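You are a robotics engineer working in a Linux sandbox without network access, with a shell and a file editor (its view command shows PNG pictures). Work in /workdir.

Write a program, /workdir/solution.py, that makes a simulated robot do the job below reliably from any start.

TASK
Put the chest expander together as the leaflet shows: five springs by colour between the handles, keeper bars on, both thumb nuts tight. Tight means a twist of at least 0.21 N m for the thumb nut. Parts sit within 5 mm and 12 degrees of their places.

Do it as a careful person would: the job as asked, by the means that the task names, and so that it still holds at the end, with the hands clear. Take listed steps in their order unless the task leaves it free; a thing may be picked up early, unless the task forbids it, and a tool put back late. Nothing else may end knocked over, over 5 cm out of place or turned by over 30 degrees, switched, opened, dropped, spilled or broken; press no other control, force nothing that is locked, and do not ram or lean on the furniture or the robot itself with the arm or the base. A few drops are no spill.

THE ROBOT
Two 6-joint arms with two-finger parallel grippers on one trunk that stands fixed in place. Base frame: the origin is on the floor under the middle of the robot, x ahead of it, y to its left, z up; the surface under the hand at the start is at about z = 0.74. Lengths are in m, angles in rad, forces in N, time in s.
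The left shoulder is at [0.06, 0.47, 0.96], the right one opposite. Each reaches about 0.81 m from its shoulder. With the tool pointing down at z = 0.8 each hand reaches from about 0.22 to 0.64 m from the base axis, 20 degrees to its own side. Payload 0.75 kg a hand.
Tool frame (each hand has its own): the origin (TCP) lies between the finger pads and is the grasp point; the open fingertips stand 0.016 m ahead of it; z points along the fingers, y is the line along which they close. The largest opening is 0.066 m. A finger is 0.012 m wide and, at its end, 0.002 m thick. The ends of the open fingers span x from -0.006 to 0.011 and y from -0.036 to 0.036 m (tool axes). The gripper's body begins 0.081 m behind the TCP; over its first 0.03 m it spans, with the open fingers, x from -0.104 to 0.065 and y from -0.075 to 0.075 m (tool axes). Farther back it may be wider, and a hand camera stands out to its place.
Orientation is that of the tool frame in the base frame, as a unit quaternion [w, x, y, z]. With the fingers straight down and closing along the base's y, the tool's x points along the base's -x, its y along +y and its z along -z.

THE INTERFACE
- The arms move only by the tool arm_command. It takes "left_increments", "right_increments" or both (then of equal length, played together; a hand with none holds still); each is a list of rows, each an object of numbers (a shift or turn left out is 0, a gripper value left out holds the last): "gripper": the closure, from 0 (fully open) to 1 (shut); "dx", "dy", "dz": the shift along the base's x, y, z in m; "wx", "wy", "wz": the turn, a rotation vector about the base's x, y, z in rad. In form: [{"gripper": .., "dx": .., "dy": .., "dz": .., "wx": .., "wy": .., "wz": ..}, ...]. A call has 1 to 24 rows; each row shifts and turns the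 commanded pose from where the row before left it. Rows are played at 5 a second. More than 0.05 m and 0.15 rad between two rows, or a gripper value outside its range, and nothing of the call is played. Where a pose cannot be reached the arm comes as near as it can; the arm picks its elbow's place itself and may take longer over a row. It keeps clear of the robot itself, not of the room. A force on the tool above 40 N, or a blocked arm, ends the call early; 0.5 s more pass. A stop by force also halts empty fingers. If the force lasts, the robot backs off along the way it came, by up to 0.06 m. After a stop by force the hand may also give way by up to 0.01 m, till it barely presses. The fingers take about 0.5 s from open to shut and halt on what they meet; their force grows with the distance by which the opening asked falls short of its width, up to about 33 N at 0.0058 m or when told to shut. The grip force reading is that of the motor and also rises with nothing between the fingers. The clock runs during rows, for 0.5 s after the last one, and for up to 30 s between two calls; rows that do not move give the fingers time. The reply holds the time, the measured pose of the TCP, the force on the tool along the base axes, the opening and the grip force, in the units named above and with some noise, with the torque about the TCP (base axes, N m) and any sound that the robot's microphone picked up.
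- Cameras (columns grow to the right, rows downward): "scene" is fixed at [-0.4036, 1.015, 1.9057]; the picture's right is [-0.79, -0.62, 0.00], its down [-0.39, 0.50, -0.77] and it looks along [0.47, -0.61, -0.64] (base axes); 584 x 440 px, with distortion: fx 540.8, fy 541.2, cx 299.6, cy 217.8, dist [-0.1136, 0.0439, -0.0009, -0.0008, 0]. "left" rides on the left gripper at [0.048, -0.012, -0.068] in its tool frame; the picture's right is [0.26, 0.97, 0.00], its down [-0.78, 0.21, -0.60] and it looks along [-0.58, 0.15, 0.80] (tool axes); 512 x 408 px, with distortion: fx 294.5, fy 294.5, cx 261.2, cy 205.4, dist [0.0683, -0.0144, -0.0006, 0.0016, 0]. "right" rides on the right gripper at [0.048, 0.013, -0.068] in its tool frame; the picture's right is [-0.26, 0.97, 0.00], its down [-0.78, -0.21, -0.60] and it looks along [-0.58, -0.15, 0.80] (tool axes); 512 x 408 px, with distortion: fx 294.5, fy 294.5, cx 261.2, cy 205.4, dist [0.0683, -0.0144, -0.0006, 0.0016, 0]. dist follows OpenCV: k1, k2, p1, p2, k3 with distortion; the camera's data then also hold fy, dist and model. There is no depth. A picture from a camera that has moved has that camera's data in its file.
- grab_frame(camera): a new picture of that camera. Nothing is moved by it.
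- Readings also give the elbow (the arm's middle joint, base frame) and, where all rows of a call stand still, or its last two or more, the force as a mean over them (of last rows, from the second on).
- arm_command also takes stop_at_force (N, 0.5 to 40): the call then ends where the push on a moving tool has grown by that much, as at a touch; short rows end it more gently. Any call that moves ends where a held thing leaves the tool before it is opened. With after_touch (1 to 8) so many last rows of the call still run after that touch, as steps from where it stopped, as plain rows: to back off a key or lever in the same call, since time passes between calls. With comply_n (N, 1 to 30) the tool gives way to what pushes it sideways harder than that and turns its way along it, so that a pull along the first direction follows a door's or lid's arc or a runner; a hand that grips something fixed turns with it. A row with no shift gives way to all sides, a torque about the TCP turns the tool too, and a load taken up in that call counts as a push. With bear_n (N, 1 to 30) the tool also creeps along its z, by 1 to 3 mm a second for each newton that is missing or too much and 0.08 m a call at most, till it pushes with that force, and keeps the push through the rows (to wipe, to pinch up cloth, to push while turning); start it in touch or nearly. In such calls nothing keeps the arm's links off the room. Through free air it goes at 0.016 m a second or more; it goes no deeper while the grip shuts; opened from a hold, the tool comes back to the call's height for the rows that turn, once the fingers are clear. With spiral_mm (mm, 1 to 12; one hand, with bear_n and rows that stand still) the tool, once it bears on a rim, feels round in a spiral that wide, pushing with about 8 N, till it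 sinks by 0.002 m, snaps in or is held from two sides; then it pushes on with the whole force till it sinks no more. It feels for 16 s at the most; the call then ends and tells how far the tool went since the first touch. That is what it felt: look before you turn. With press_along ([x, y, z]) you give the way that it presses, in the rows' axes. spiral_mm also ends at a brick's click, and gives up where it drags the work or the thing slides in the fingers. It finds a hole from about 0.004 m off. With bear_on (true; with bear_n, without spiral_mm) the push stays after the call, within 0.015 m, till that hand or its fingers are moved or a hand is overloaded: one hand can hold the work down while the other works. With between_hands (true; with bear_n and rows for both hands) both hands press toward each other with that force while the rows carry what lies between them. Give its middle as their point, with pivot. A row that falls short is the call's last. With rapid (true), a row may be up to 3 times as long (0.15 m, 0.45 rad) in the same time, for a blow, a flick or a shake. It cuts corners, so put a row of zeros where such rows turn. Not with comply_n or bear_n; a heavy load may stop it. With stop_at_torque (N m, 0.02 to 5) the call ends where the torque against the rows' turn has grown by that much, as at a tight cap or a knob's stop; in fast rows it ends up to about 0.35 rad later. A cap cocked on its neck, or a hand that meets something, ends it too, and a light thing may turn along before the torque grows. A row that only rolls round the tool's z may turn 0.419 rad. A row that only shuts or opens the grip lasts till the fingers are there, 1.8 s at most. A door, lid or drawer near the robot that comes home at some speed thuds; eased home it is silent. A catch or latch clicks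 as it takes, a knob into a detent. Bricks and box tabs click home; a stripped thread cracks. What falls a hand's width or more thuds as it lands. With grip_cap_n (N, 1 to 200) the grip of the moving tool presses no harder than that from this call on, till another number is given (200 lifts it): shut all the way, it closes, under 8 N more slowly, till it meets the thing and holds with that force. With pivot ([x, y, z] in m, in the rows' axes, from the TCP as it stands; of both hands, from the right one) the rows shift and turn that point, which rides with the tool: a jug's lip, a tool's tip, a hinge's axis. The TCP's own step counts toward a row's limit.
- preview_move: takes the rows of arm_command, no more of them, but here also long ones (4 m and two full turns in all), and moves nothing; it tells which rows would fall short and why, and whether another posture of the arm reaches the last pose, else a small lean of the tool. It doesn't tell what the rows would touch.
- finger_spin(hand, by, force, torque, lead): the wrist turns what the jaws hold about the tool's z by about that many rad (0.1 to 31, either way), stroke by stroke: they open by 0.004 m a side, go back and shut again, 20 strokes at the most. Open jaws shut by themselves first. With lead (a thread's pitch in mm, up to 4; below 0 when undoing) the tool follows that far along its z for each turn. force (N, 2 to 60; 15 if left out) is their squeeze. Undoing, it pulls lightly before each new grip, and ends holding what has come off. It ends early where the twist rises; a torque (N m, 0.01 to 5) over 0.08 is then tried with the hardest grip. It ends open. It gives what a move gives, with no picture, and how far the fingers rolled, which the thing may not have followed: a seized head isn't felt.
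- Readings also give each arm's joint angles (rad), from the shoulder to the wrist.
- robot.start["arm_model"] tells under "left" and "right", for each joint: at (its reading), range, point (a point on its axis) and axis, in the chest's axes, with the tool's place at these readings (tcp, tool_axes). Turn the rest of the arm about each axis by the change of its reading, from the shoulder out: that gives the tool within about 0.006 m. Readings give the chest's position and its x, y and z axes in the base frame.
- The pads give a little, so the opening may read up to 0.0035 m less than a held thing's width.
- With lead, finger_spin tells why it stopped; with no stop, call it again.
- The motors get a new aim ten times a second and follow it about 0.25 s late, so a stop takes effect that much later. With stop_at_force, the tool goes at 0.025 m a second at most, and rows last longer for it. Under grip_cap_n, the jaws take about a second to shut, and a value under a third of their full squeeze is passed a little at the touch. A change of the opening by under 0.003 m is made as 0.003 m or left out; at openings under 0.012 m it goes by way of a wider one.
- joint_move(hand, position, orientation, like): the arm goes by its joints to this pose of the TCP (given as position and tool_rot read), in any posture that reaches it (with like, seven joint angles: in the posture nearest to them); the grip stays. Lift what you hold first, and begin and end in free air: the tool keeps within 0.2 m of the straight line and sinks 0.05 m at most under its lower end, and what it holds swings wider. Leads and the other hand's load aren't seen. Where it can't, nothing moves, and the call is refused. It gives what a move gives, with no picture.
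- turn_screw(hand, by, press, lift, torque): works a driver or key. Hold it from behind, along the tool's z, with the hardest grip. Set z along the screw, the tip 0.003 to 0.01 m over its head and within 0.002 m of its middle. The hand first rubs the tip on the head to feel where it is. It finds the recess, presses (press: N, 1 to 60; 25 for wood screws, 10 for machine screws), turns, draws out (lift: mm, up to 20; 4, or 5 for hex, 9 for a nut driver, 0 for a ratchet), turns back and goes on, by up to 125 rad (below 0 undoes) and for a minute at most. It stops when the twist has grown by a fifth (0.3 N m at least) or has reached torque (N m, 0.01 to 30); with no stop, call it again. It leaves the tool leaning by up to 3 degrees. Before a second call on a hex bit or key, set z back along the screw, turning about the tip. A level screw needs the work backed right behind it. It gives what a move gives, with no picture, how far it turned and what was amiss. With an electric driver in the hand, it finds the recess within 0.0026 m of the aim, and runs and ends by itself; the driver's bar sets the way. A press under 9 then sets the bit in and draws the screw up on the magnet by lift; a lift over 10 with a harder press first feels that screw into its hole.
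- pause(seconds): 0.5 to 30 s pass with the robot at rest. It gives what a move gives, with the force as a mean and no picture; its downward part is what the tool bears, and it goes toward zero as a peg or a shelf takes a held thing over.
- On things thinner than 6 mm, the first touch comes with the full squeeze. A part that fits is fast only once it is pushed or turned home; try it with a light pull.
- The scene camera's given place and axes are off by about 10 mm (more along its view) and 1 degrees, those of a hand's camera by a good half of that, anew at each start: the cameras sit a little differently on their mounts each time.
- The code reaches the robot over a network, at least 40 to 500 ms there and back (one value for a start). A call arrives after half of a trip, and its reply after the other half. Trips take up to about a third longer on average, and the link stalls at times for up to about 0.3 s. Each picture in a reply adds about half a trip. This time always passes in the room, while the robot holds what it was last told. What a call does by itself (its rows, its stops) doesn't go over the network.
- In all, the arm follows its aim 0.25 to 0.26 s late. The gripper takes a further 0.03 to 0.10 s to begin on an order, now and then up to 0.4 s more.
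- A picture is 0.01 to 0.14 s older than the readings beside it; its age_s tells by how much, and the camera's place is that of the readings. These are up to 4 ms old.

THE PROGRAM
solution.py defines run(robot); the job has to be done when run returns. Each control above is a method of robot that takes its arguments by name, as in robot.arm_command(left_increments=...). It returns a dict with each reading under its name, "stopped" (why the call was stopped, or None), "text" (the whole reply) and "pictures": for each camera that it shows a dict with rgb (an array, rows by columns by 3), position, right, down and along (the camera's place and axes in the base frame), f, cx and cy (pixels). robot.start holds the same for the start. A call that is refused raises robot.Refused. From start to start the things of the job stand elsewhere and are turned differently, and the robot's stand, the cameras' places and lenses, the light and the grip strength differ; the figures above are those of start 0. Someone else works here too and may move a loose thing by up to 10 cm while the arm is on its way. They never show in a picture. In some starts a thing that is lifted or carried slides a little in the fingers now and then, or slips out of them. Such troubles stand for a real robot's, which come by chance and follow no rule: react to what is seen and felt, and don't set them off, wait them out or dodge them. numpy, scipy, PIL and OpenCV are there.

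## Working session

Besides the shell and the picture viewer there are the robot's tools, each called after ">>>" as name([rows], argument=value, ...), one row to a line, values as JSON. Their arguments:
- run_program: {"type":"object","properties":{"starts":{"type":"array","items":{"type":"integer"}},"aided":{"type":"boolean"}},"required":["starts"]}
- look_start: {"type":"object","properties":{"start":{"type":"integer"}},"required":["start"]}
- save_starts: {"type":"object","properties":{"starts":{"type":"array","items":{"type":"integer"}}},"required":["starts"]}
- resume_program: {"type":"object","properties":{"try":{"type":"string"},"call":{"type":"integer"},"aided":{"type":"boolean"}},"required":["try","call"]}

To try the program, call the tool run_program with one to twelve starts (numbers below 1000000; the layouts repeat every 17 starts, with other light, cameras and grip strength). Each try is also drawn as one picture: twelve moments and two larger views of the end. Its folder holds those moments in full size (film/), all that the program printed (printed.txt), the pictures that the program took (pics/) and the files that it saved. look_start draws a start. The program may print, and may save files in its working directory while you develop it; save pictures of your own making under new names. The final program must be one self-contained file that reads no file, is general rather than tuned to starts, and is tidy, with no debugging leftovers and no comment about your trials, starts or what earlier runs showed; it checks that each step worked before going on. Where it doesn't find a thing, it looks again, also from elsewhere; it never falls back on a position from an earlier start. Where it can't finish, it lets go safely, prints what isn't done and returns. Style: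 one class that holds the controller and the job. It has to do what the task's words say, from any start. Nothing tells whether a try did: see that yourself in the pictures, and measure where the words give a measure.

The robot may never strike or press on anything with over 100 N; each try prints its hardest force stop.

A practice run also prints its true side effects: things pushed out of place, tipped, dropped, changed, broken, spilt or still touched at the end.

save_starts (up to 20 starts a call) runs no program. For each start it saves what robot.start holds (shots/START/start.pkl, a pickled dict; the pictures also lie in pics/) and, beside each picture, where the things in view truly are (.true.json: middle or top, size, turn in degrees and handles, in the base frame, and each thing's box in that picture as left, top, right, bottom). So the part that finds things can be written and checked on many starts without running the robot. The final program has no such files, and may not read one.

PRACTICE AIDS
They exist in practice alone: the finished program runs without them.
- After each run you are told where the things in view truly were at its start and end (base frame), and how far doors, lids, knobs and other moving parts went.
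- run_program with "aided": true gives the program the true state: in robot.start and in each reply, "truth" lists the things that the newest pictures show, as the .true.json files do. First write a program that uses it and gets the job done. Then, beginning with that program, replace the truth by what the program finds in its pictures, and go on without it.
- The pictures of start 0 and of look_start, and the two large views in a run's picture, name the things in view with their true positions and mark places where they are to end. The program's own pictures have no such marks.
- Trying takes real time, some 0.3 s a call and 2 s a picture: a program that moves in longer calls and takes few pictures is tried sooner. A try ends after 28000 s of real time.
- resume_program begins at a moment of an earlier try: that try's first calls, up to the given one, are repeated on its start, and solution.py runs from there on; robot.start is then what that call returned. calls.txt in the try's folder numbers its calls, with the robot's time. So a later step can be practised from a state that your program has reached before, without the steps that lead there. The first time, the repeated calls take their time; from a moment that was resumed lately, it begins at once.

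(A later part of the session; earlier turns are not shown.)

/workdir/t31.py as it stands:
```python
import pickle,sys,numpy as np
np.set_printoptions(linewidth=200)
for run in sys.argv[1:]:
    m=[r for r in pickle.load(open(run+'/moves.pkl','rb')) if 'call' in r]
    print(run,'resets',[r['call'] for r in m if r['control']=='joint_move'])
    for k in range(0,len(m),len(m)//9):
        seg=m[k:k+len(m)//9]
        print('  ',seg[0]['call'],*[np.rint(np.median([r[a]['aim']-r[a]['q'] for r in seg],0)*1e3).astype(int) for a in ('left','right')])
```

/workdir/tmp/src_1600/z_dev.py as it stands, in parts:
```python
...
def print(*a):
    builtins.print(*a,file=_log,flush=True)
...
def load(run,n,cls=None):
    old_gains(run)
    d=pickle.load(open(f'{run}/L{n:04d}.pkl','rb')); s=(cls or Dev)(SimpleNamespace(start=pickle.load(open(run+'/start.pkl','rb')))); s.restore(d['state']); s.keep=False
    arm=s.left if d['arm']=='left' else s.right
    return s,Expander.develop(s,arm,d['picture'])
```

```bash
cd /workdir; for r in runs/027_start*; do echo $r; grep -h "skew thumb\|square thumb\|tightened\|out of square" $r/log.txt | awk '{ if ($2=="skew") printf " %s/%s", $5,$6; else if ($2=="square") printf "  => h%s %s/%s span %s\n",$5,$6,$7,$8; else if ($2=="tightened") printf " T"; else printf "   !!\n" }'; done; ls runs/027_start209 | grep -v "^L\|^M_" | head -20
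```

```text
runs/027_start205
  => h-5.2 5.2/-0.4 span 2.8
 -1.5/-1.0 -3.0/-2.9 -0.9/-0.2 T  => h-4.5 6.1/5.1 span 3.9
   !!
 -0.2/1.4 -0.6/0.1 -0.8/-0.8 -1.1/-1.2 -3.3/-2.7 T  => h-5.7 -1.2/-3.0 span 4.3
   !!
 -3.5/-3.0 -2.9/-1.8 -3.2/-2.0 -1.6/0.5 T  => h-1.0 3.5/1.1 span 3.7
  => h-1.4 5.9/4.2 span 2.7
 T  => h-1.4 3.2/2.0 span 1.3
runs/027_start206
  => h-0.4 5.9/3.8 span 3.6
 0.2/2.5 T  => h-0.4 8.2/6.1 span 3.9
   !!
 5.0/4.0 1.1/-1.1 -1.0/-3.5 -6.2/-8.8 -6.6/-9.4 T  => h-0.5 -1.1/-3.9 span 3.7
   !!
 -4.7/-5.5 -4.5/-5.5 -4.1/-4.6 -4.4/-5.0 -4.6/-5.1 T  => h-0.5 3.0/2.2 span 3.9
runs/027_start207
  => h-0.1 14.0/1.0 span 0.4
 -0.6/-3.7 T  => h-0.2 0.3/-1.3 span 3.9
  => h-0.5 2.4/-0.6 span 4.2
 T  => h-0.5 0.7/-0.4 span 1.3
runs/027_start209
  => h-0.1 -3.3/-5.9 span 3.3
 -10.3/-13.1 -8.0/-7.7 -6.2/-4.0 -3.1/0.3 -1.0/3.1 T  => h-0.3 13.6/8.7 span 2.9
   !!
 7.1/5.3 3.3/0.0 -3.1/-7.1 -4.7/-8.8 T  => h-5.4 -2.5/-9.7 span 2.4
   !!
 -7.0/-7.6 -6.7/-6.9 -5.7/-2.8 -2.5/1.5 -0.5/3.7 T  => h-0.2 2.8/4.4 span 3.6
  => h-1.0 9.8/1.1 span 2.4
 T  => h-0.7 4.6/1.4 span 1.3
runs/027_start210
  => h-0.2 4.6/2.5 span 3.3
 1.3/0.7 T  => h-5.5 5.5/-0.4 span 3.2
 3.3/2.8 3.4/2.6 4.0/2.3 2.9/-0.7 2.5/-2.7 T  => h-1.3 2.0/-1.9 span 2.4
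  => h-0.6 4.0/-0.1 span 3.0
 1.2/0.4 T  => h-0.3 4.4/2.5 span 4.4
runs/027_start211
  => h-0.5 2.6/-2.3 span 3.3
 -3.4/-4.2 -3.6/-4.8 -3.1/-2.2 -1.5/-0.1 T  => h-0.4 7.9/6.0 span 4.2
   !!
 4.5/3.6 1.3/0.2 -2.8/-4.8 -4.7/-6.7 T  => h-5.4 -2.3/-4.5 span 4.1
   !!
 -6.1/-3.3 -5.1/-2.7 -3.3/-0.8 -1.4/2.2 T  => h-5.8 3.4/3.1 span 4.5
  => h-1.2 10.3/4.1 span 2.9
 T  => h-1.3 4.5/3.1 span 1.1
runs/027_start212
runs/027_start214
runs/027_start215
  => h-0.3 20.7/8.2 span 1.3
 13.5/6.4 6.1/-1.7 1.7/-7.5 1.3/-7.4 T  => h-1.2 3.3/-4.7 span 2.5
  => h-0.6 -0.5/0.7 span 2.7
 T  => h-0.9 1.2/0.3 span 1.5
runs/027_start216
  => h-0.4 2.6/0.4 span 3.4
 -4.5/-6.3 -5.2/-7.2 -5.3/-6.3 -3.3/-1.3 -1.1/1.9 T  => h-5.7 9.0/7.9 span 4.2
   !!
 0.4/0.1 -4.9/-5.8 T  => h-0.4 0.1/-1.2 span 4.3
  => h-0.7 4.7/-2.3 span 3.1
 T  => h-0.5 0.1/-2.2 span 1.7
runs/027_start217
  => h-0.5 3.4/-0.2 span 3.0
 -2.8/-2.4 -1.3/-1.3 T  => h-0.4 2.0/-1.0 span 3.4
  => h-1.3 4.8/1.2 span 3.1
 T  => h-0.4 2.8/0.5 span 1.3
runs/027_start220
  => h-0.3 18.5/4.6 span 0.8
 6.8/3.1 5.5/1.1 1.8/-3.1 0.7/-3.8 T  => h-0.2 2.0/-1.1 span 3.9
  => h-0.4 5.9/2.1 span 4.0
 T  => h-1.2 2.3/0.9 span 1.2
calls.txt
film
film.png
log.txt
map.png
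moves.pkl
pics
printed.txt
solution.py
start.pkl
```

```bash
cd /workdir; ls runs/027_start209/film runs/027_start209/pics | head -30; tail -5 runs/027_start209/printed.txt; tail -3 runs/027_start209/calls.txt; cat t11.py; cat > t34.py <<'E'
import pickle,sys,re,numpy as np
np.set_printoptions(linewidth=200,suppress=True)
for run in sys.argv[1:]:
    m={r['call']:r for r in pickle.load(open(run+'/moves.pkl','rb')) if 'call' in r}
    print(run)
    for l in open(run+'/log.txt'):
        w=l.split()
        if len(w)>4 and w[1] in('skew','tightened','square','drawn'):
            c=int(w[0])
            while c not in m: c-=1
            r=m[c]['right']; 
            print('  ',c,w[1],w[4:6] if w[1] in('skew',) else w[5:7] if w[1]=='square' else '', 'R lag',np.rint((r['aim']-r['q'])*1e3),'q5',round(r['q'][5]*1e3),r['M'][2], 'L lag',np.rint((m[c]['left']['aim']-m[c]['left']['q'])*1e3))
E
python3 t34.py runs/027_start21[16] runs/027_start220 runs/027_start206 | cut -c1-200
```

```text
runs/027_start209/film:
00_0s.png
01_48s.png
02_103s.png
03_211s.png
04_338s.png
05_514s.png
06_708s.png
07_873s.png
08_1078s.png
09_1469s.png
10_1807s.png
11_2120s.png

runs/027_start209/pics:
000_left.json
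000_left.png
000_right.json
000_right.png
000_scene.json
000_scene.png
008_left.json
008_left.png
012_left.json
012_left.png
016_left.json
016_left.png
020_left.json
020_left.png
024_left.json
UNDONE [] t 2120 wall 3870
1490 2110.0 s grab_frame
1491 2115.3 s arm_command
1492 2119.7 s arm_command
import pickle,numpy as np,sys
from dev import *
run=sys.argv[1]; a,b=map(int,sys.argv[2:4])
d=pickle.load(open(run+'/M_end.pkl','rb')); s=Dev(SimpleNamespace(start=d['start'])); s.restore(d['state'])
m=pickle.load(open(run+'/moves.pkl','rb'))
import builtins
def pos(arm,q):
    arm.joints=q; T=s.tool(arm); return np.r_[T[:3,3]*1e3,np.degrees(yaw_of(T))].round(0).astype(int)
for r in m:
    if 'call' in r and a<=r['call']<=b:
        o=[]
        for arm in s.arms:
            e=r[arm.name]; o+= [pos(arm,e['q']),np.rint((e['aim']-e['q'])*1e3).astype(int),np.rint(e['F']).astype(int)]
        builtins.print(r['call'],r['control'][:3],'S' if r['stopped'] else ' ',*o)
builtins.print([mm(a.bias) for a in s.arms],[mm(a.band) for a in s.arms])
runs/027_start211
   745 square ['2.6', '-2.3'] R lag [ -3. -28.  -1.   4.   4.  -3.] q5 -894 0.01 L lag [ -5. -13. -12.  -3.   9. -12.]
   778 drawn  R lag [-11. -23.   1.  -7.   7.   2.] q5 1075 0.01 L lag [ -0. -18.  -7.  -4.  -3.  15.]
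   779 drawn  R lag [-13. -23.   4. -13.  10.   3.] q5 1096 -0.08 L lag [ -2. -18.  -7.  -9.   2.  15.]
   782 skew ['-3.4', '-4.2'] R lag [-13. -23.   6.  -9.   5.   1.] q5 1098 -0.05 L lag [ -2. -18.  -7.  -9.   2.  15.]
   787 skew ['-3.6', '-4.8'] R lag [-15. -23.   4.  -8.   3.   6.] q5 1101 0.09 L lag [ -4. -18.  -7.  -9.   2.  15.]
   792 skew ['-3.1', '-2.2'] R lag [-17. -21.   4.  -4.   3.   2.] q5 1114 0.11 L lag [ -4. -18.  -5.  -9.   2.  13.]
   797 skew ['-1.5', '-0.1'] R lag [-17. -21.   4.  -2.   3.   3.] q5 1121 0.13 L lag [ -4. -18.  -5.  -9.   2.  13.]
   833 tightened  R lag [-16. -23.  -0.  -4.   3. -10.] q5 1136 -0.15 L lag [ -9. -18.  -5.  -9.   6. -23.]
   848 square ['7.9', '6.0'] R lag [ -4. -25.  -1.   8.   1. -13.] q5 -852 -0.08 L lag [ -5. -17.  -0.   3.  -1.  -8.]
   878 drawn  R lag [-15. -17.  -2. -11.  11.   2.] q5 1077 -0.02 L lag [  0. -16.  -3.  -2.  -6.  11.]
   879 drawn  R lag [-16. -17.  -3. -12.  16.  -0.] q5 1094 -0.07 L lag [  0. -16.  -3.  -5.  -4.  11.]
   882 skew ['4.5', '3.6'] R lag [-18. -17.  -1.  -8.  10.  -2.] q5 1096 -0.05 L lag [  0. -16.  -3.  -7.  -2.  11.]
   887 skew ['1.3', '0.2'] R lag [-16. -17.  -1.  -8.   9. -12.] q5 1082 -0.25 L lag [  0. -16.  -3.  -7.  -2.  11.]
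   892 skew ['-2.8', '-4.8'] R lag [-16. -17.  -1.  -8.   7. -12.] q5 1066 -0.25 L lag [ -2. -16.  -3.  -7.  -2.  11.]
   897 skew ['-4.7', '-6.7'] R lag [-16. -17.  -1.  -8.   5. -13.] q5 1061 -0.23 L lag [ -2. -16.  -3.  -7.  -2.  11.]
   920 tightened  R lag [-15. -17.  -5.   3.  -6.  -8.] q5 1056 -0.06 L lag [ -2. -16.  -3.  -7.  -1. -24.]
   935 square ['-2.3', '-4.5'] R lag [ -7. -26.   1.  13.  -1. -18.] q5 -909 -0.11 L lag [ -8. -16.  -2.   7.   1. -13.]
   968 drawn  R lag [-14. -18.   2. -17.   8.   4.] q5 1042 0.0 L lag [  3. -13.  -2.  -6.  -8.  11.]
   969 drawn  R lag [-15. -18.   7. -18.  13.   7.] q5 1061 -0.02 L lag [  1. -13.  -0. -10.  -4.  11.]
   972 skew ['-6.1', '-3.3'] R lag [-15. -18.   5. -16.  11.   5.] q5 1063 -0.02 L lag [  1. -13.  -0. -10.  -4.  11.]
   977 skew ['-5.1', '-2.7'] R lag [-19. -16.   5.  -6.  10.   7.] q5 1075 0.13 L lag [  1. -13.  -0. -10.  -4.  11.]
   982 skew ['-3.3', '-0.8'] R lag [-19. -16.   5.  -9.   4.  14.] q5 1080 0.25 L lag [ -1. -13.  -0. -10.  -4.  11.]
   987 skew ['-1.4', '2.2'] R lag [-19. -16.   5.  -9.   3.  12.] q5 1089 0.26 L lag [ -1. -13.  -0. -11.  -4.  11.]
   1011 tightened  R lag [-13. -18.  -3.  -1.   3.  -1.] q5 1096 0.08 L lag [  1. -15.   2. -13.  -1. -24.]
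   1026 square ['3.4', '3.1'] R lag [ -7. -27.   0.  13.   2. -16.] q5 -864 0.04 L lag [ -6. -20.   3.  12.  -6. -11.]
   1176 square ['10.3', '4.1'] R lag [ -6. -17.  -7.   2.  -6.  12.] q5 -838 0.01 L lag [ -8. -15.  -3.   3.   5. -16.]
   1210 drawn  R lag [  2. -19. -11.   3.  -2.  -5.] q5 -2498 -0.12 L lag [ 23. -12.  -6.   3. -23.   9.]
   1211 drawn  R lag [  2. -19. -11.   5.  -0.  -5.] q5 -2498 -0.06 L lag [ 21. -10.  -5.  -1. -27.  14.]
   1252 tightened  R lag [ -1. -19. -11.  10.   1.  12.] q5 -115 0.44 L lag [ -7. -12.  -3.   4.  -8.  -6.]
   1266 square ['4.5', '3.1'] R lag [ -7. -27.  -2.  12.   3.  -9.] q5 -859 0.0 L lag [ -8. -15.  -4.   0.  -1. -14.]
runs/027_start216
   771 square ['2.6', '0.4'] R lag [-13. -28. -11.   7.   7.  -5.] q5 -1576 -0.1 L lag [ -5. -30.  15.   9. -19. -26.]
   803 drawn  R lag [-24. -22. -12.  -5.  13.  -6.] q5 431 -0.14 L lag [  1. -20. -13.   1.  -5.   4.]
   804 drawn  R lag [-26. -22. -10.  -3.  15. -12.] q5 424 -0.2 L lag [  0. -20. -13.  -1.  -1.   4.]
   807 skew ['-4.5', '-6.3'] R lag [-24. -22. -10.  -3.  15.  -9.] q5 421 -0.18 L lag [  0. -20. -13.  -2.  -1.   2.]
   812 skew ['-5.2', '-7.2'] R lag [-24. -22. -10.  -5.   7.   2.] q5 421 0.01 L lag [ -2. -20. -11.  -2.  -1.   2.]
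   817 skew ['-5.3', '-6.3'] R lag [-24. -20. -12.  -5.   7.  10.] q5 426 0.28 L lag [ -2. -22.  -9.  -2.  -1.   2.]
   822 skew ['-3.3', '-1.3'] R lag [-22. -20. -13.  -5.  10.  10.] q5 438 0.32 L lag [ -2. -22.  -9.  -2.  -1.   2.]
   827 skew ['-1.1', '1.9'] R lag [-22. -20. -13.  -7.   8.  10.] q5 447 0.29 L lag [ -4. -22.  -7.  -2.  -1.   2.]
   861 tightened  R lag [-11. -22. -16.  -6.  10.   1.] q5 454 0.01 L lag [ -4. -20. -14.  -8.  11. -24.]
   876 square ['9.0', '7.9'] R lag [-16. -29.  -9.   5.   9.  -5.] q5 -1559 -0.12 L lag [ -9. -30.   0.  14.  -5. -17.]
   908 drawn  R lag [-27. -22. -21.  -7.  18.  -9.] q5 456 -0.21 L lag [ -3. -19. -14.  -4.  -0.   7.]
   909 drawn  R lag [-30. -22. -19.  -7.  19. -16.] q5 450 -0.31 L lag [ -5. -19. -14.  -4.   3.   2.]
   912 skew ['0.4', '0.1'] R lag [-28. -20. -19.  -7.  17. -13.] q5 447 -0.28 L lag [ -5. -19. -12.  -4.   3.   2.]
   917 skew ['-4.9', '-5.8'] R lag [-24. -22. -18. -14.   9.  -3.] q5 422 -0.24 L lag [ -8. -19. -12.  -4.   5.   2.]
   936 tightened  R lag [-10. -23. -19.  -8.   8.  -4.] q5 421 -0.05 L lag [ -7. -19. -14.  -4.  10. -21.]
   951 square ['0.1', '-1.2'] R lag [-16. -26. -15.   5.  12.  -5.] q5 -1593 -0.04 L lag [ -2. -33.   0.  -6.  -5.  -1.]
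   1153 square ['4.7', '-2.3'] R lag [ -9. -19.  -2.   7.  -3.   4.] q5 -1573 -0.07 L lag [ -9. -38.  -5.   8.  12.  -4.]
   1185 drawn  R lag [  4. -18. -10.  -1.  -4.   1.] q5 -2498 -0.13 L lag [  8. -34.  -2.  17. -20.  -2.]
   1186 drawn  R lag [  6. -18. -10.  -1.  -4.   1.] q5 -2498 -0.09 L lag [  9. -34.  -2.  22. -19.  -6.]
   1220 tightened  R lag [  4. -20.  -8.   9.   1.  17.] q5 -534 0.59 L lag [  2. -34.  -4.   3.   3.   6.]
   1234 square ['0.1', '-2.2'] R lag [ -4. -18. -13.   0.  11.  -3.] q5 -1595 0.07 L lag [ -5. -34.  -5.  -2.  10.  -0.]
runs/027_start220
   766 square ['18.5', '4.6'] R lag [ -7. -34. -12.   8.  12.   3.] q5 -1047 0.17 L lag [ -5. -16.  -8.   3.  -2.  -7.]
   799 drawn  R lag [-10. -28.  -8.  -9.  15.  -1.] q5 873 0.0 L lag [ -1. -17.  -7.   0.  -4.   5.]
   800 drawn  R lag [ -8. -28.  -7. -12.  13.   6.] q5 892 -0.09 L lag [ -3. -17.  -7.  -1.  -1.   3.]
   803 skew ['6.8', '3.1'] R lag [-10. -28.  -7. -10.  11.   3.] q5 895 -0.09 L lag [ -3. -19.  -7.  -1.  -1.   3.]
   808 skew ['5.5', '1.1'] R lag [ -8. -26.  -9.  -9.  15.  -4.] q5 885 -0.33 L lag [ -3. -19.  -6.  -1.  -1.   3.]
   813 skew ['1.8', '-3.1'] R lag [ -8. -26. -11.  -9.  15.  -5.] q5 873 -0.27 L lag [ -3. -19.  -6.  -1.  -1.   3.]
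   818 skew ['0.7', '-3.8'] R lag [ -8. -26.  -9.  -9.  13.  -8.] q5 871 -0.22 L lag [ -3. -19.  -6.  -1.  -1.   3.]
   849 tightened  R lag [ -5. -28. -16.  -1.  11.   3.] q5 869 -0.04 L lag [ -3. -19.  -6.  -3.   3. -28.]
   864 square ['2.0', '-1.1'] R lag [ -8. -32. -20.  -2.  11.  10.] q5 -1075 -0.1 L lag [ -6. -17. -10.   6.   2.  -8.]
   1108 square ['5.9', '2.1'] R lag [ -6. -19.  -3.  14.  -4.   6.] q5 -1018 0.1 L lag [-16. -20.  -7.   9.   7. -10.]
   1140 drawn  R lag [  1. -22.  -9.   0.  -1.  -6.] q5 -2491 -0.08 L lag [ 13. -21.  -3.  -1. -16.  15.]
   1141 drawn  R lag [  1. -22.  -9.   0.  -1.  -5.] q5 -2492 -0.09 L lag [ 14. -21.  -5.   1. -18.  17.]
   1165 tightened  R lag [  1. -24.  -9.   1.  -3.  24.] q5 -1141 0.58 L lag [ -8. -21.   0.  -4.  -8.   1.]
   1179 square ['2.3', '0.9'] R lag [ -5. -31.  -7.   3.  -0.   2.] q5 -1037 0.06 L lag [-17. -21.  -8.   8.  11. -17.]
runs/027_start206
   885 square ['5.9', '3.8'] R lag [-19. -38. -11.  23.  23. -21.] q5 -1265 0.02 L lag [ -2. -18.  -6.   2.  -3. -19.]
   918 drawn  R lag [ -6. -42.   7. -26.  -2.  12.] q5 714 -0.03 L lag [  0. -19.  -9.  -4.   1.  14.]
   919 drawn  R lag [ -9. -40.   7. -27.   1.  11.] q5 737 0.03 L lag [ -2. -19.  -9.  -4.   3.   9.]
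   922 skew ['0.2', '2.5'] R lag [ -9. -40.   7. -22.   1.   8.] q5 740 -0.04 L lag [ -2. -19.  -9.  -4.   3.   5.]
   961 tightened  R lag [ -6. -42.   4. -15.  -7.  10.] q5 738 0.0 L lag [ -5. -19.  -9. -11.   5. -21.]
   975 square ['8.2', '6.1'] R lag [-20. -38. -14.  28.  26. -30.] q5 -1251 -0.02 L lag [ -1. -25.  -5.  -6.   1.   9.]
   1002 drawn  R lag [ -7. -37.  -1. -22.   0.   8.] q5 724 -0.09 L lag [ -1. -21.  -9.  -0.  -7.   7.]
   1003 drawn  R lag [ -9. -37.   0. -28.   6.  11.] q5 745 -0.01 L lag [ -2. -21.  -9.  -1.  -5.   7.]
   1006 skew ['5.0', '4.0'] R lag [ -9. -37.   0. -23.   4.   9.] q5 747 -0.11 L lag [ -2. -21.  -7.  -3.  -4.   7.]
   1011 skew ['1.1', '-1.1'] R lag [ -9. -37.   1. -23.  -5.   1.] q5 733 -0.24 L lag [ -4. -21.  -7.  -3.  -2.   7.]
   1016 skew ['-1.0', '-3.5'] R lag [ -9. -37.   1. -19.  -5.  -7.] q5 728 -0.31 L lag [ -4. -21.  -5.  -3.  -2.   7.]
   1021 skew ['-6.2', '-8.8'] R lag [ -9. -37.   1. -18.  -3.   1.] q5 712 -0.23 L lag [ -4. -23.  -5.  -3.  -2.   5.]
   1026 skew ['-6.6', '-9.4'] R lag [ -9. -37.   1. -19.  -3.   8.] q5 710 -0.2 L lag [ -4. -23.  -5.  -3.  -2.   5.]
   1053 tightened  R lag [ -6. -39.  -1. -12.  -9.   4.] q5 712 0.0 L lag [ -6. -21.  -7.  -5.  10. -28.]
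   1068 square ['-1.1', '-3.9'] R lag [-22. -37. -12.  35.  14. -29.] q5 -1288 0.01 L lag [ -3. -27.  -5.  -4.   2.   1.]
   1100 drawn  R lag [-19. -39.   0. -12.  -1.   1.] q5 663 -0.05 L lag [ -4. -20.  -7.   3. -10.  -2.]
   1101 drawn  R lag [-22. -37.  -1. -13.   2.  -0.] q5 653 -0.11 L lag [ -8. -20.  -5.   1. -10.  -2.]
   1104 skew ['-4.7', '-5.5'] R lag [-20. -37.  -1. -13.  -1.   2.] q5 651 -0.1 L lag [ -8. -22.  -3.   1. -10.  -3.]
   1109 skew ['-4.5', '-5.5'] R lag [-20. -37.   1. -13.  -1.   7.] q5 651 0.09 L lag [ -8. -22.  -1.   1. -10.  -3.]
   1114 skew ['-4.1', '-4.6'] R lag [-18. -37.   1. -13.  -1.  12.] q5 651 0.1 L lag [ -8. -23.  -1.   1. -10.  -3.]
   1119 skew ['-4.4', '-5.0'] R lag [-18. -37.   1. -14.  -1.  16.] q5 651 0.33 L lag [ -8. -23.   0.   1. -10.  -3.]
   1124 skew ['-4.6', '-5.1'] R lag [-18. -37.  -1. -14.  -1.  19.] q5 653 0.35 L lag [ -8. -23.   0.   1. -10.  -3.]
   1153 tightened  R lag [ -9. -37.  -1.  -9.  -8.   0.] q5 672 -0.04 L lag [ -4. -22.  -5.  -6.   6. -27.]
   1168 square ['3.0', '2.2'] R lag [-20. -38. -11.  30.  19. -24.] q5 -1265 0.0 L lag [ -5. -24.  -6.  -1.   4.  -2.]
```

```bash
cd /workdir; cat > t35.py <<'E'
import pickle,sys,re,glob,numpy as np
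np.set_printoptions(linewidth=200,suppress=True,precision=2)
D=[]
for run in sorted(glob.glob('runs/02[2-7]_start*')):
    try: m={r['call']:r for r in pickle.load(open(run+'/moves.pkl','rb')) if 'call' in r}
    except Exception: continue
    last=None;T=None;seq=[]
    for l in open(run+'/log.txt'):
        w=l.split()
        if l.startswith('Next'): last=None;T=None;seq=[]
        if len(w)>4 and w[1] in('skew','tightened','square'):
            c=int(w[0])
            while c not in m and c>0: c-=1
            if c==0: continue
            r=m[c]['right']
            if w[1]=='skew': seq.append(float(w[4])); last=(float(w[4]),float(w[5]),r['M'][2],np.mean([m[k]['right']['M'][2] for k in range(c-3,c+3) if k in m]),len(seq),seq[0])
            elif w[1]=='tightened': T=1
            elif last and T and len(w)>=8:
                D.append((*last,float(w[5]),float(w[6]))); print(run[5:],np.array(D[-1]),round(D[-1][6]-D[-1][0],1))
D=np.array(D); g=D[:,6]-D[:,0]
for cols in ([],[3],[3,0],[3,1,0]):
    A=np.c_[np.ones(len(D)),D[:,cols]]; c=np.linalg.lstsq(A,g,rcond=None)[0]; print(cols,c,np.std(g-A@c))
E
python3 t35.py
```

```text
022_start1 [ 0.1  -4.4  -0.11 -0.12  3.   15.4  -2.8   1.6 ] -2.9
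022_start10 [-3.3  -0.9   0.37  0.4   4.   -2.6  11.7   4.3 ] 15.0
022_start11 [-0.6  -1.7  -0.21 -0.22  4.    1.6   2.    4.1 ] 2.6
022_start12 [-2.8  -2.1   0.1   0.12  4.   -3.9  -1.5   2.  ] 1.3
022_start2 [  0.9   29.2    0.51   0.51   3.   -52.6   41.9    7.  ] 41.0
022_start2 [-17.9  -13.4   -0.16  -0.2    6.   -52.6   -7.8    6.2 ] 10.1
022_start2 [-13.   -13.7   -0.18  -0.2    7.   -52.6  -10.7    5.7 ] 2.3
022_start3 [-1.   -1.5   0.14  0.15  3.   -8.2  10.3   2.8 ] 11.3
022_start3 [-4.4  -5.9  -0.23 -0.24  5.   -8.2  -0.4   3.6 ] 4.0
022_start5 [-0.3  -4.6  -0.21 -0.24  3.    6.9  -0.8   3.4 ] -0.5
022_start6 [ 8.4  12.3   0.03  0.02  1.    8.4  14.8   4.3 ] 6.4
022_start6 [ -9.5  -11.7   -0.31  -0.34   5.     8.4  -10.9    5.2 ] -1.4
022_start6 [-7.8  -4.4   0.28  0.4   9.    8.4   2.2   3.6 ] 10.0
022_start6 [ -84.    -68.9     0.29    0.32    4.   -151.7   -41.      0.3 ] 43.0
022_start6 [  25.1    43.1     0.42    0.47    8.   -151.7    52.6     3.2 ] 27.5
022_start6 [  10.4     2.5    -0.6    -0.67   12.   -151.7    -1.6     3.2 ] -12.0
022_start7 [-1.    0.7   0.15  0.12  4.   -9.5  -0.9   2.2 ] 0.1
022_start8 [-4.4  -0.4   0.05  0.11  2.   -3.6  -1.1   4.1 ] 3.3
027_start205 [-0.9  -0.2   0.23  0.19  3.   -1.5   6.1   5.1 ] 7.0
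027_start205 [-3.3  -2.7  -0.29 -0.28  5.   -0.2  -1.2  -3.  ] 2.1
027_start205 [-1.6   0.5   0.35  0.36  4.   -3.5   3.5   1.1 ] 5.1
027_start206 [ 0.2   2.5  -0.04 -0.01  1.    0.2   8.2   6.1 ] 8.0
027_start206 [-6.6  -9.4  -0.2  -0.12  5.    5.   -1.1  -3.9 ] 5.5
027_start206 [-4.6  -5.1   0.35  0.29  5.   -4.7   3.    2.2 ] 7.6
027_start207 [-0.6  -3.7  -0.11 -0.12  1.   -0.6   0.3  -1.3 ] 0.9
027_start209 [ -1.     3.1    0.28   0.3    5.   -10.3   13.6    8.7 ] 14.6
027_start209 [-4.7  -8.8  -0.29 -0.26  4.    7.1  -2.5  -9.7 ] 2.2
027_start209 [-0.5   3.7   0.3   0.28  5.   -7.    2.8   4.4 ] 3.3
027_start210 [ 2.5  -2.7  -0.5  -0.49  5.    3.3   2.   -1.9 ] -0.5
027_start210 [ 1.2   0.4  -0.13 -0.13  1.    1.2   4.4   2.5 ] 3.2
027_start211 [-1.5  -0.1   0.13  0.17  4.   -3.4   7.9   6.  ] 9.4
027_start211 [-4.7  -6.7  -0.23 -0.27  4.    4.5  -2.3  -4.5 ] 2.4
027_start211 [-1.4   2.2   0.26  0.28  4.   -6.1   3.4   3.1 ] 4.8
027_start215 [ 1.3  -7.4  -0.27 -0.27  4.   13.5   3.3  -4.7 ] 2.0
027_start216 [-1.1   1.9   0.29  0.3   5.   -4.5   9.    7.9 ] 10.1
027_start216 [-4.9  -5.8  -0.24 -0.23  2.    0.4   0.1  -1.2 ] 5.0
027_start217 [-1.3  -1.3   0.07  0.09  2.   -2.8   2.   -1.  ] 3.3
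027_start220 [ 0.7  -3.8  -0.22 -0.27  4.    6.8   2.   -1.1 ] 1.3
[] [6.8] 10.326791930650455
[3] [ 6.67 24.23] 7.658485094038414
[3, 0] [ 5.7  22.9  -0.27] 6.556852467634869
[3, 1, 0] [ 4.57  3.96  1.16 -1.36] 3.7665780577295283
```

```bash
cd /workdir; cat > t36.py <<'E'
import pickle,sys,re,glob,numpy as np
np.set_printoptions(linewidth=200,suppress=True,precision=2)
SAG=np.array([0,-12,-6,0,-6,0])*1e-3
for run in sorted(glob.glob('runs/027_start*')):
    m={r['call']:r for r in pickle.load(open(run+'/moves.pkl','rb')) if 'call' in r}
    ms=sorted(int(x) for x in re.findall(r'M_(\d+)',' '.join(glob.glob(run+'/M_*.pkl'))))
    for a in('left','right'):
        o=[]
        for c in ms:
            while c not in m and c>0: c-=1
            if c: o.append(int(np.abs(m[c][a]['bias']-SAG)[[0,3,4,5]].max()*1e3))
        print(run[9:],a[0],*o)
E
python3 t36.py; python3 t31.py runs/027_start206
```

```text
start205 l 6 1 7 7 4 6 9 7 10 7 21 21 21 21 21 11 24 25 21 9 8 16 16 27 22
start205 r 9 5 10 4 4 17 16 5 21 5 9 6 10 12 10 9 13 13 16 17 18 16 20 10 3
start206 l 7 8 5 4 7 2 7 8 7 6 6 6 6 6 6 4 5 10 3 28 6 7 10 10 19 22 20 23 25 27 27 27
start206 r 4 1 2 4 4 3 3 20 20 20 17 17 17 16 20 23 23 10 10 24 30 26 22 22 6 3 11 2 7 3 12 5
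start207 l 6 5 4 3 4 1 3 4 5 5 5 5 5 5 9 5 6 28 7 7 20 21
start207 r 6 10 8 7 6 6 9 11 9 8 14 7 3 1 4 3 4 14 19 6 15 4
start209 l 15 10 4 12 6 7 6 8 8 8 8 8 8 8 7 12 12 13 6 8 5 56 75 75 55 56
start209 r 3 6 5 8 8 11 12 12 6 7 12 5 12 5 6 7 14 23 24 23 7 4 4 4 15 8
start210 l 7 1 4 4 7 3 5 4 8 5 4 6 6 6 6 6 4 1 2 18 6 5 18 8 17 5 5 5 4 6 6 6 6 6
start210 r 3 3 2 8 8 4 10 6 7 7 6 13 13 17 12 12 8 15 8 9 10 10 20 26 31 28 26 26 22 24 26 29 20 8
start211 l 3 6 7 8 2 2 5 9 9 9 9 9 8 3 9 12 3 8 9 9 11 18
start211 r 3 11 4 4 8 8 7 4 2 6 4 3 9 1 3 8 10 12 14 8 9 9
start212 l 5 4 4 4 4 4 8 4 9 8 8 8 4 9 9 9 9 9 9 9 9 9 9
start212 r 6 5 7 4 4 4 4 4 1 2 3 3 5 5 6 5 6 7 5 4 8 6 5
start214 l 4 4 7 4 6 1 5 5 5 5 5 5 5 5 6 6 9 9 9 9
start214 r 5 1 10 4 4 4 7 6 10 8 3 2 7 6 6 8 2 9 9 10
start215 l 5 2 3 4 2 6 3 2 5 5 5 5 5 10 5 5 3 31 7 7 23 25
start215 r 9 9 4 4 3 7 7 4 1 3 2 4 4 2 6 4 6 12 8 23 8 6
start216 l 8 9 5 10 13 16 9 8 11 11 11 11 11 8 7 3 20 9 2 2 16 17
start216 r 6 11 4 4 4 2 3 5 4 5 3 5 6 14 5 5 17 15 19 22 4 6
start217 l 3 4 5 9 5 5 5 8 9 9 9 9 9 3 9 4 25 10 10 10 11
start217 r 6 6 8 8 7 9 9 5 5 8 4 5 3 5 10 10 14 15 11 12 8
start220 l 7 3 5 2 5 5 5 11 6 6 6 6 6 4 9 3 9 15 15 12 13
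start220 r 4 7 6 6 8 9 9 12 11 6 6 5 6 11 2 2 18 24 19 10 8
runs/027_start206 resets [2, 4, 197, 888, 1185]
   1 [  0 -15  -7   2   0   0] [  0 -11  -3   0  -5   0]
   166 [ -1 -12 -11   2   0  -2] [ -7 -29   2   6  -7  -9]
   323 [  0 -12  -9  -1   0  -1] [ -6 -41  10  17 -12 -12]
   488 [  0 -14  -9  -2   0   1] [ -9 -29  -3  23   9 -20]
   660 [ -3 -20  -8   1   1  -4] [  3 -40   4 -10  -6   7]
   818 [ -1 -19  -7  -2   3  -1] [ -2 -40   6 -11 -12   9]
   966 [ -4 -22  -5  -1   0  -1] [ -7 -37   0 -13  -3   8]
   1133 [ -4 -21 -14  -2  12  -5] [ -7 -15  -9   2  -2  -4]
   1314 [  2   0 -40  -5  18  -1] [ -7 -13 -10   2  -1  -7]
   1515 [  2  -8 -27  -2  17  -5] [ -9  -6 -22   3   8  -7]
```

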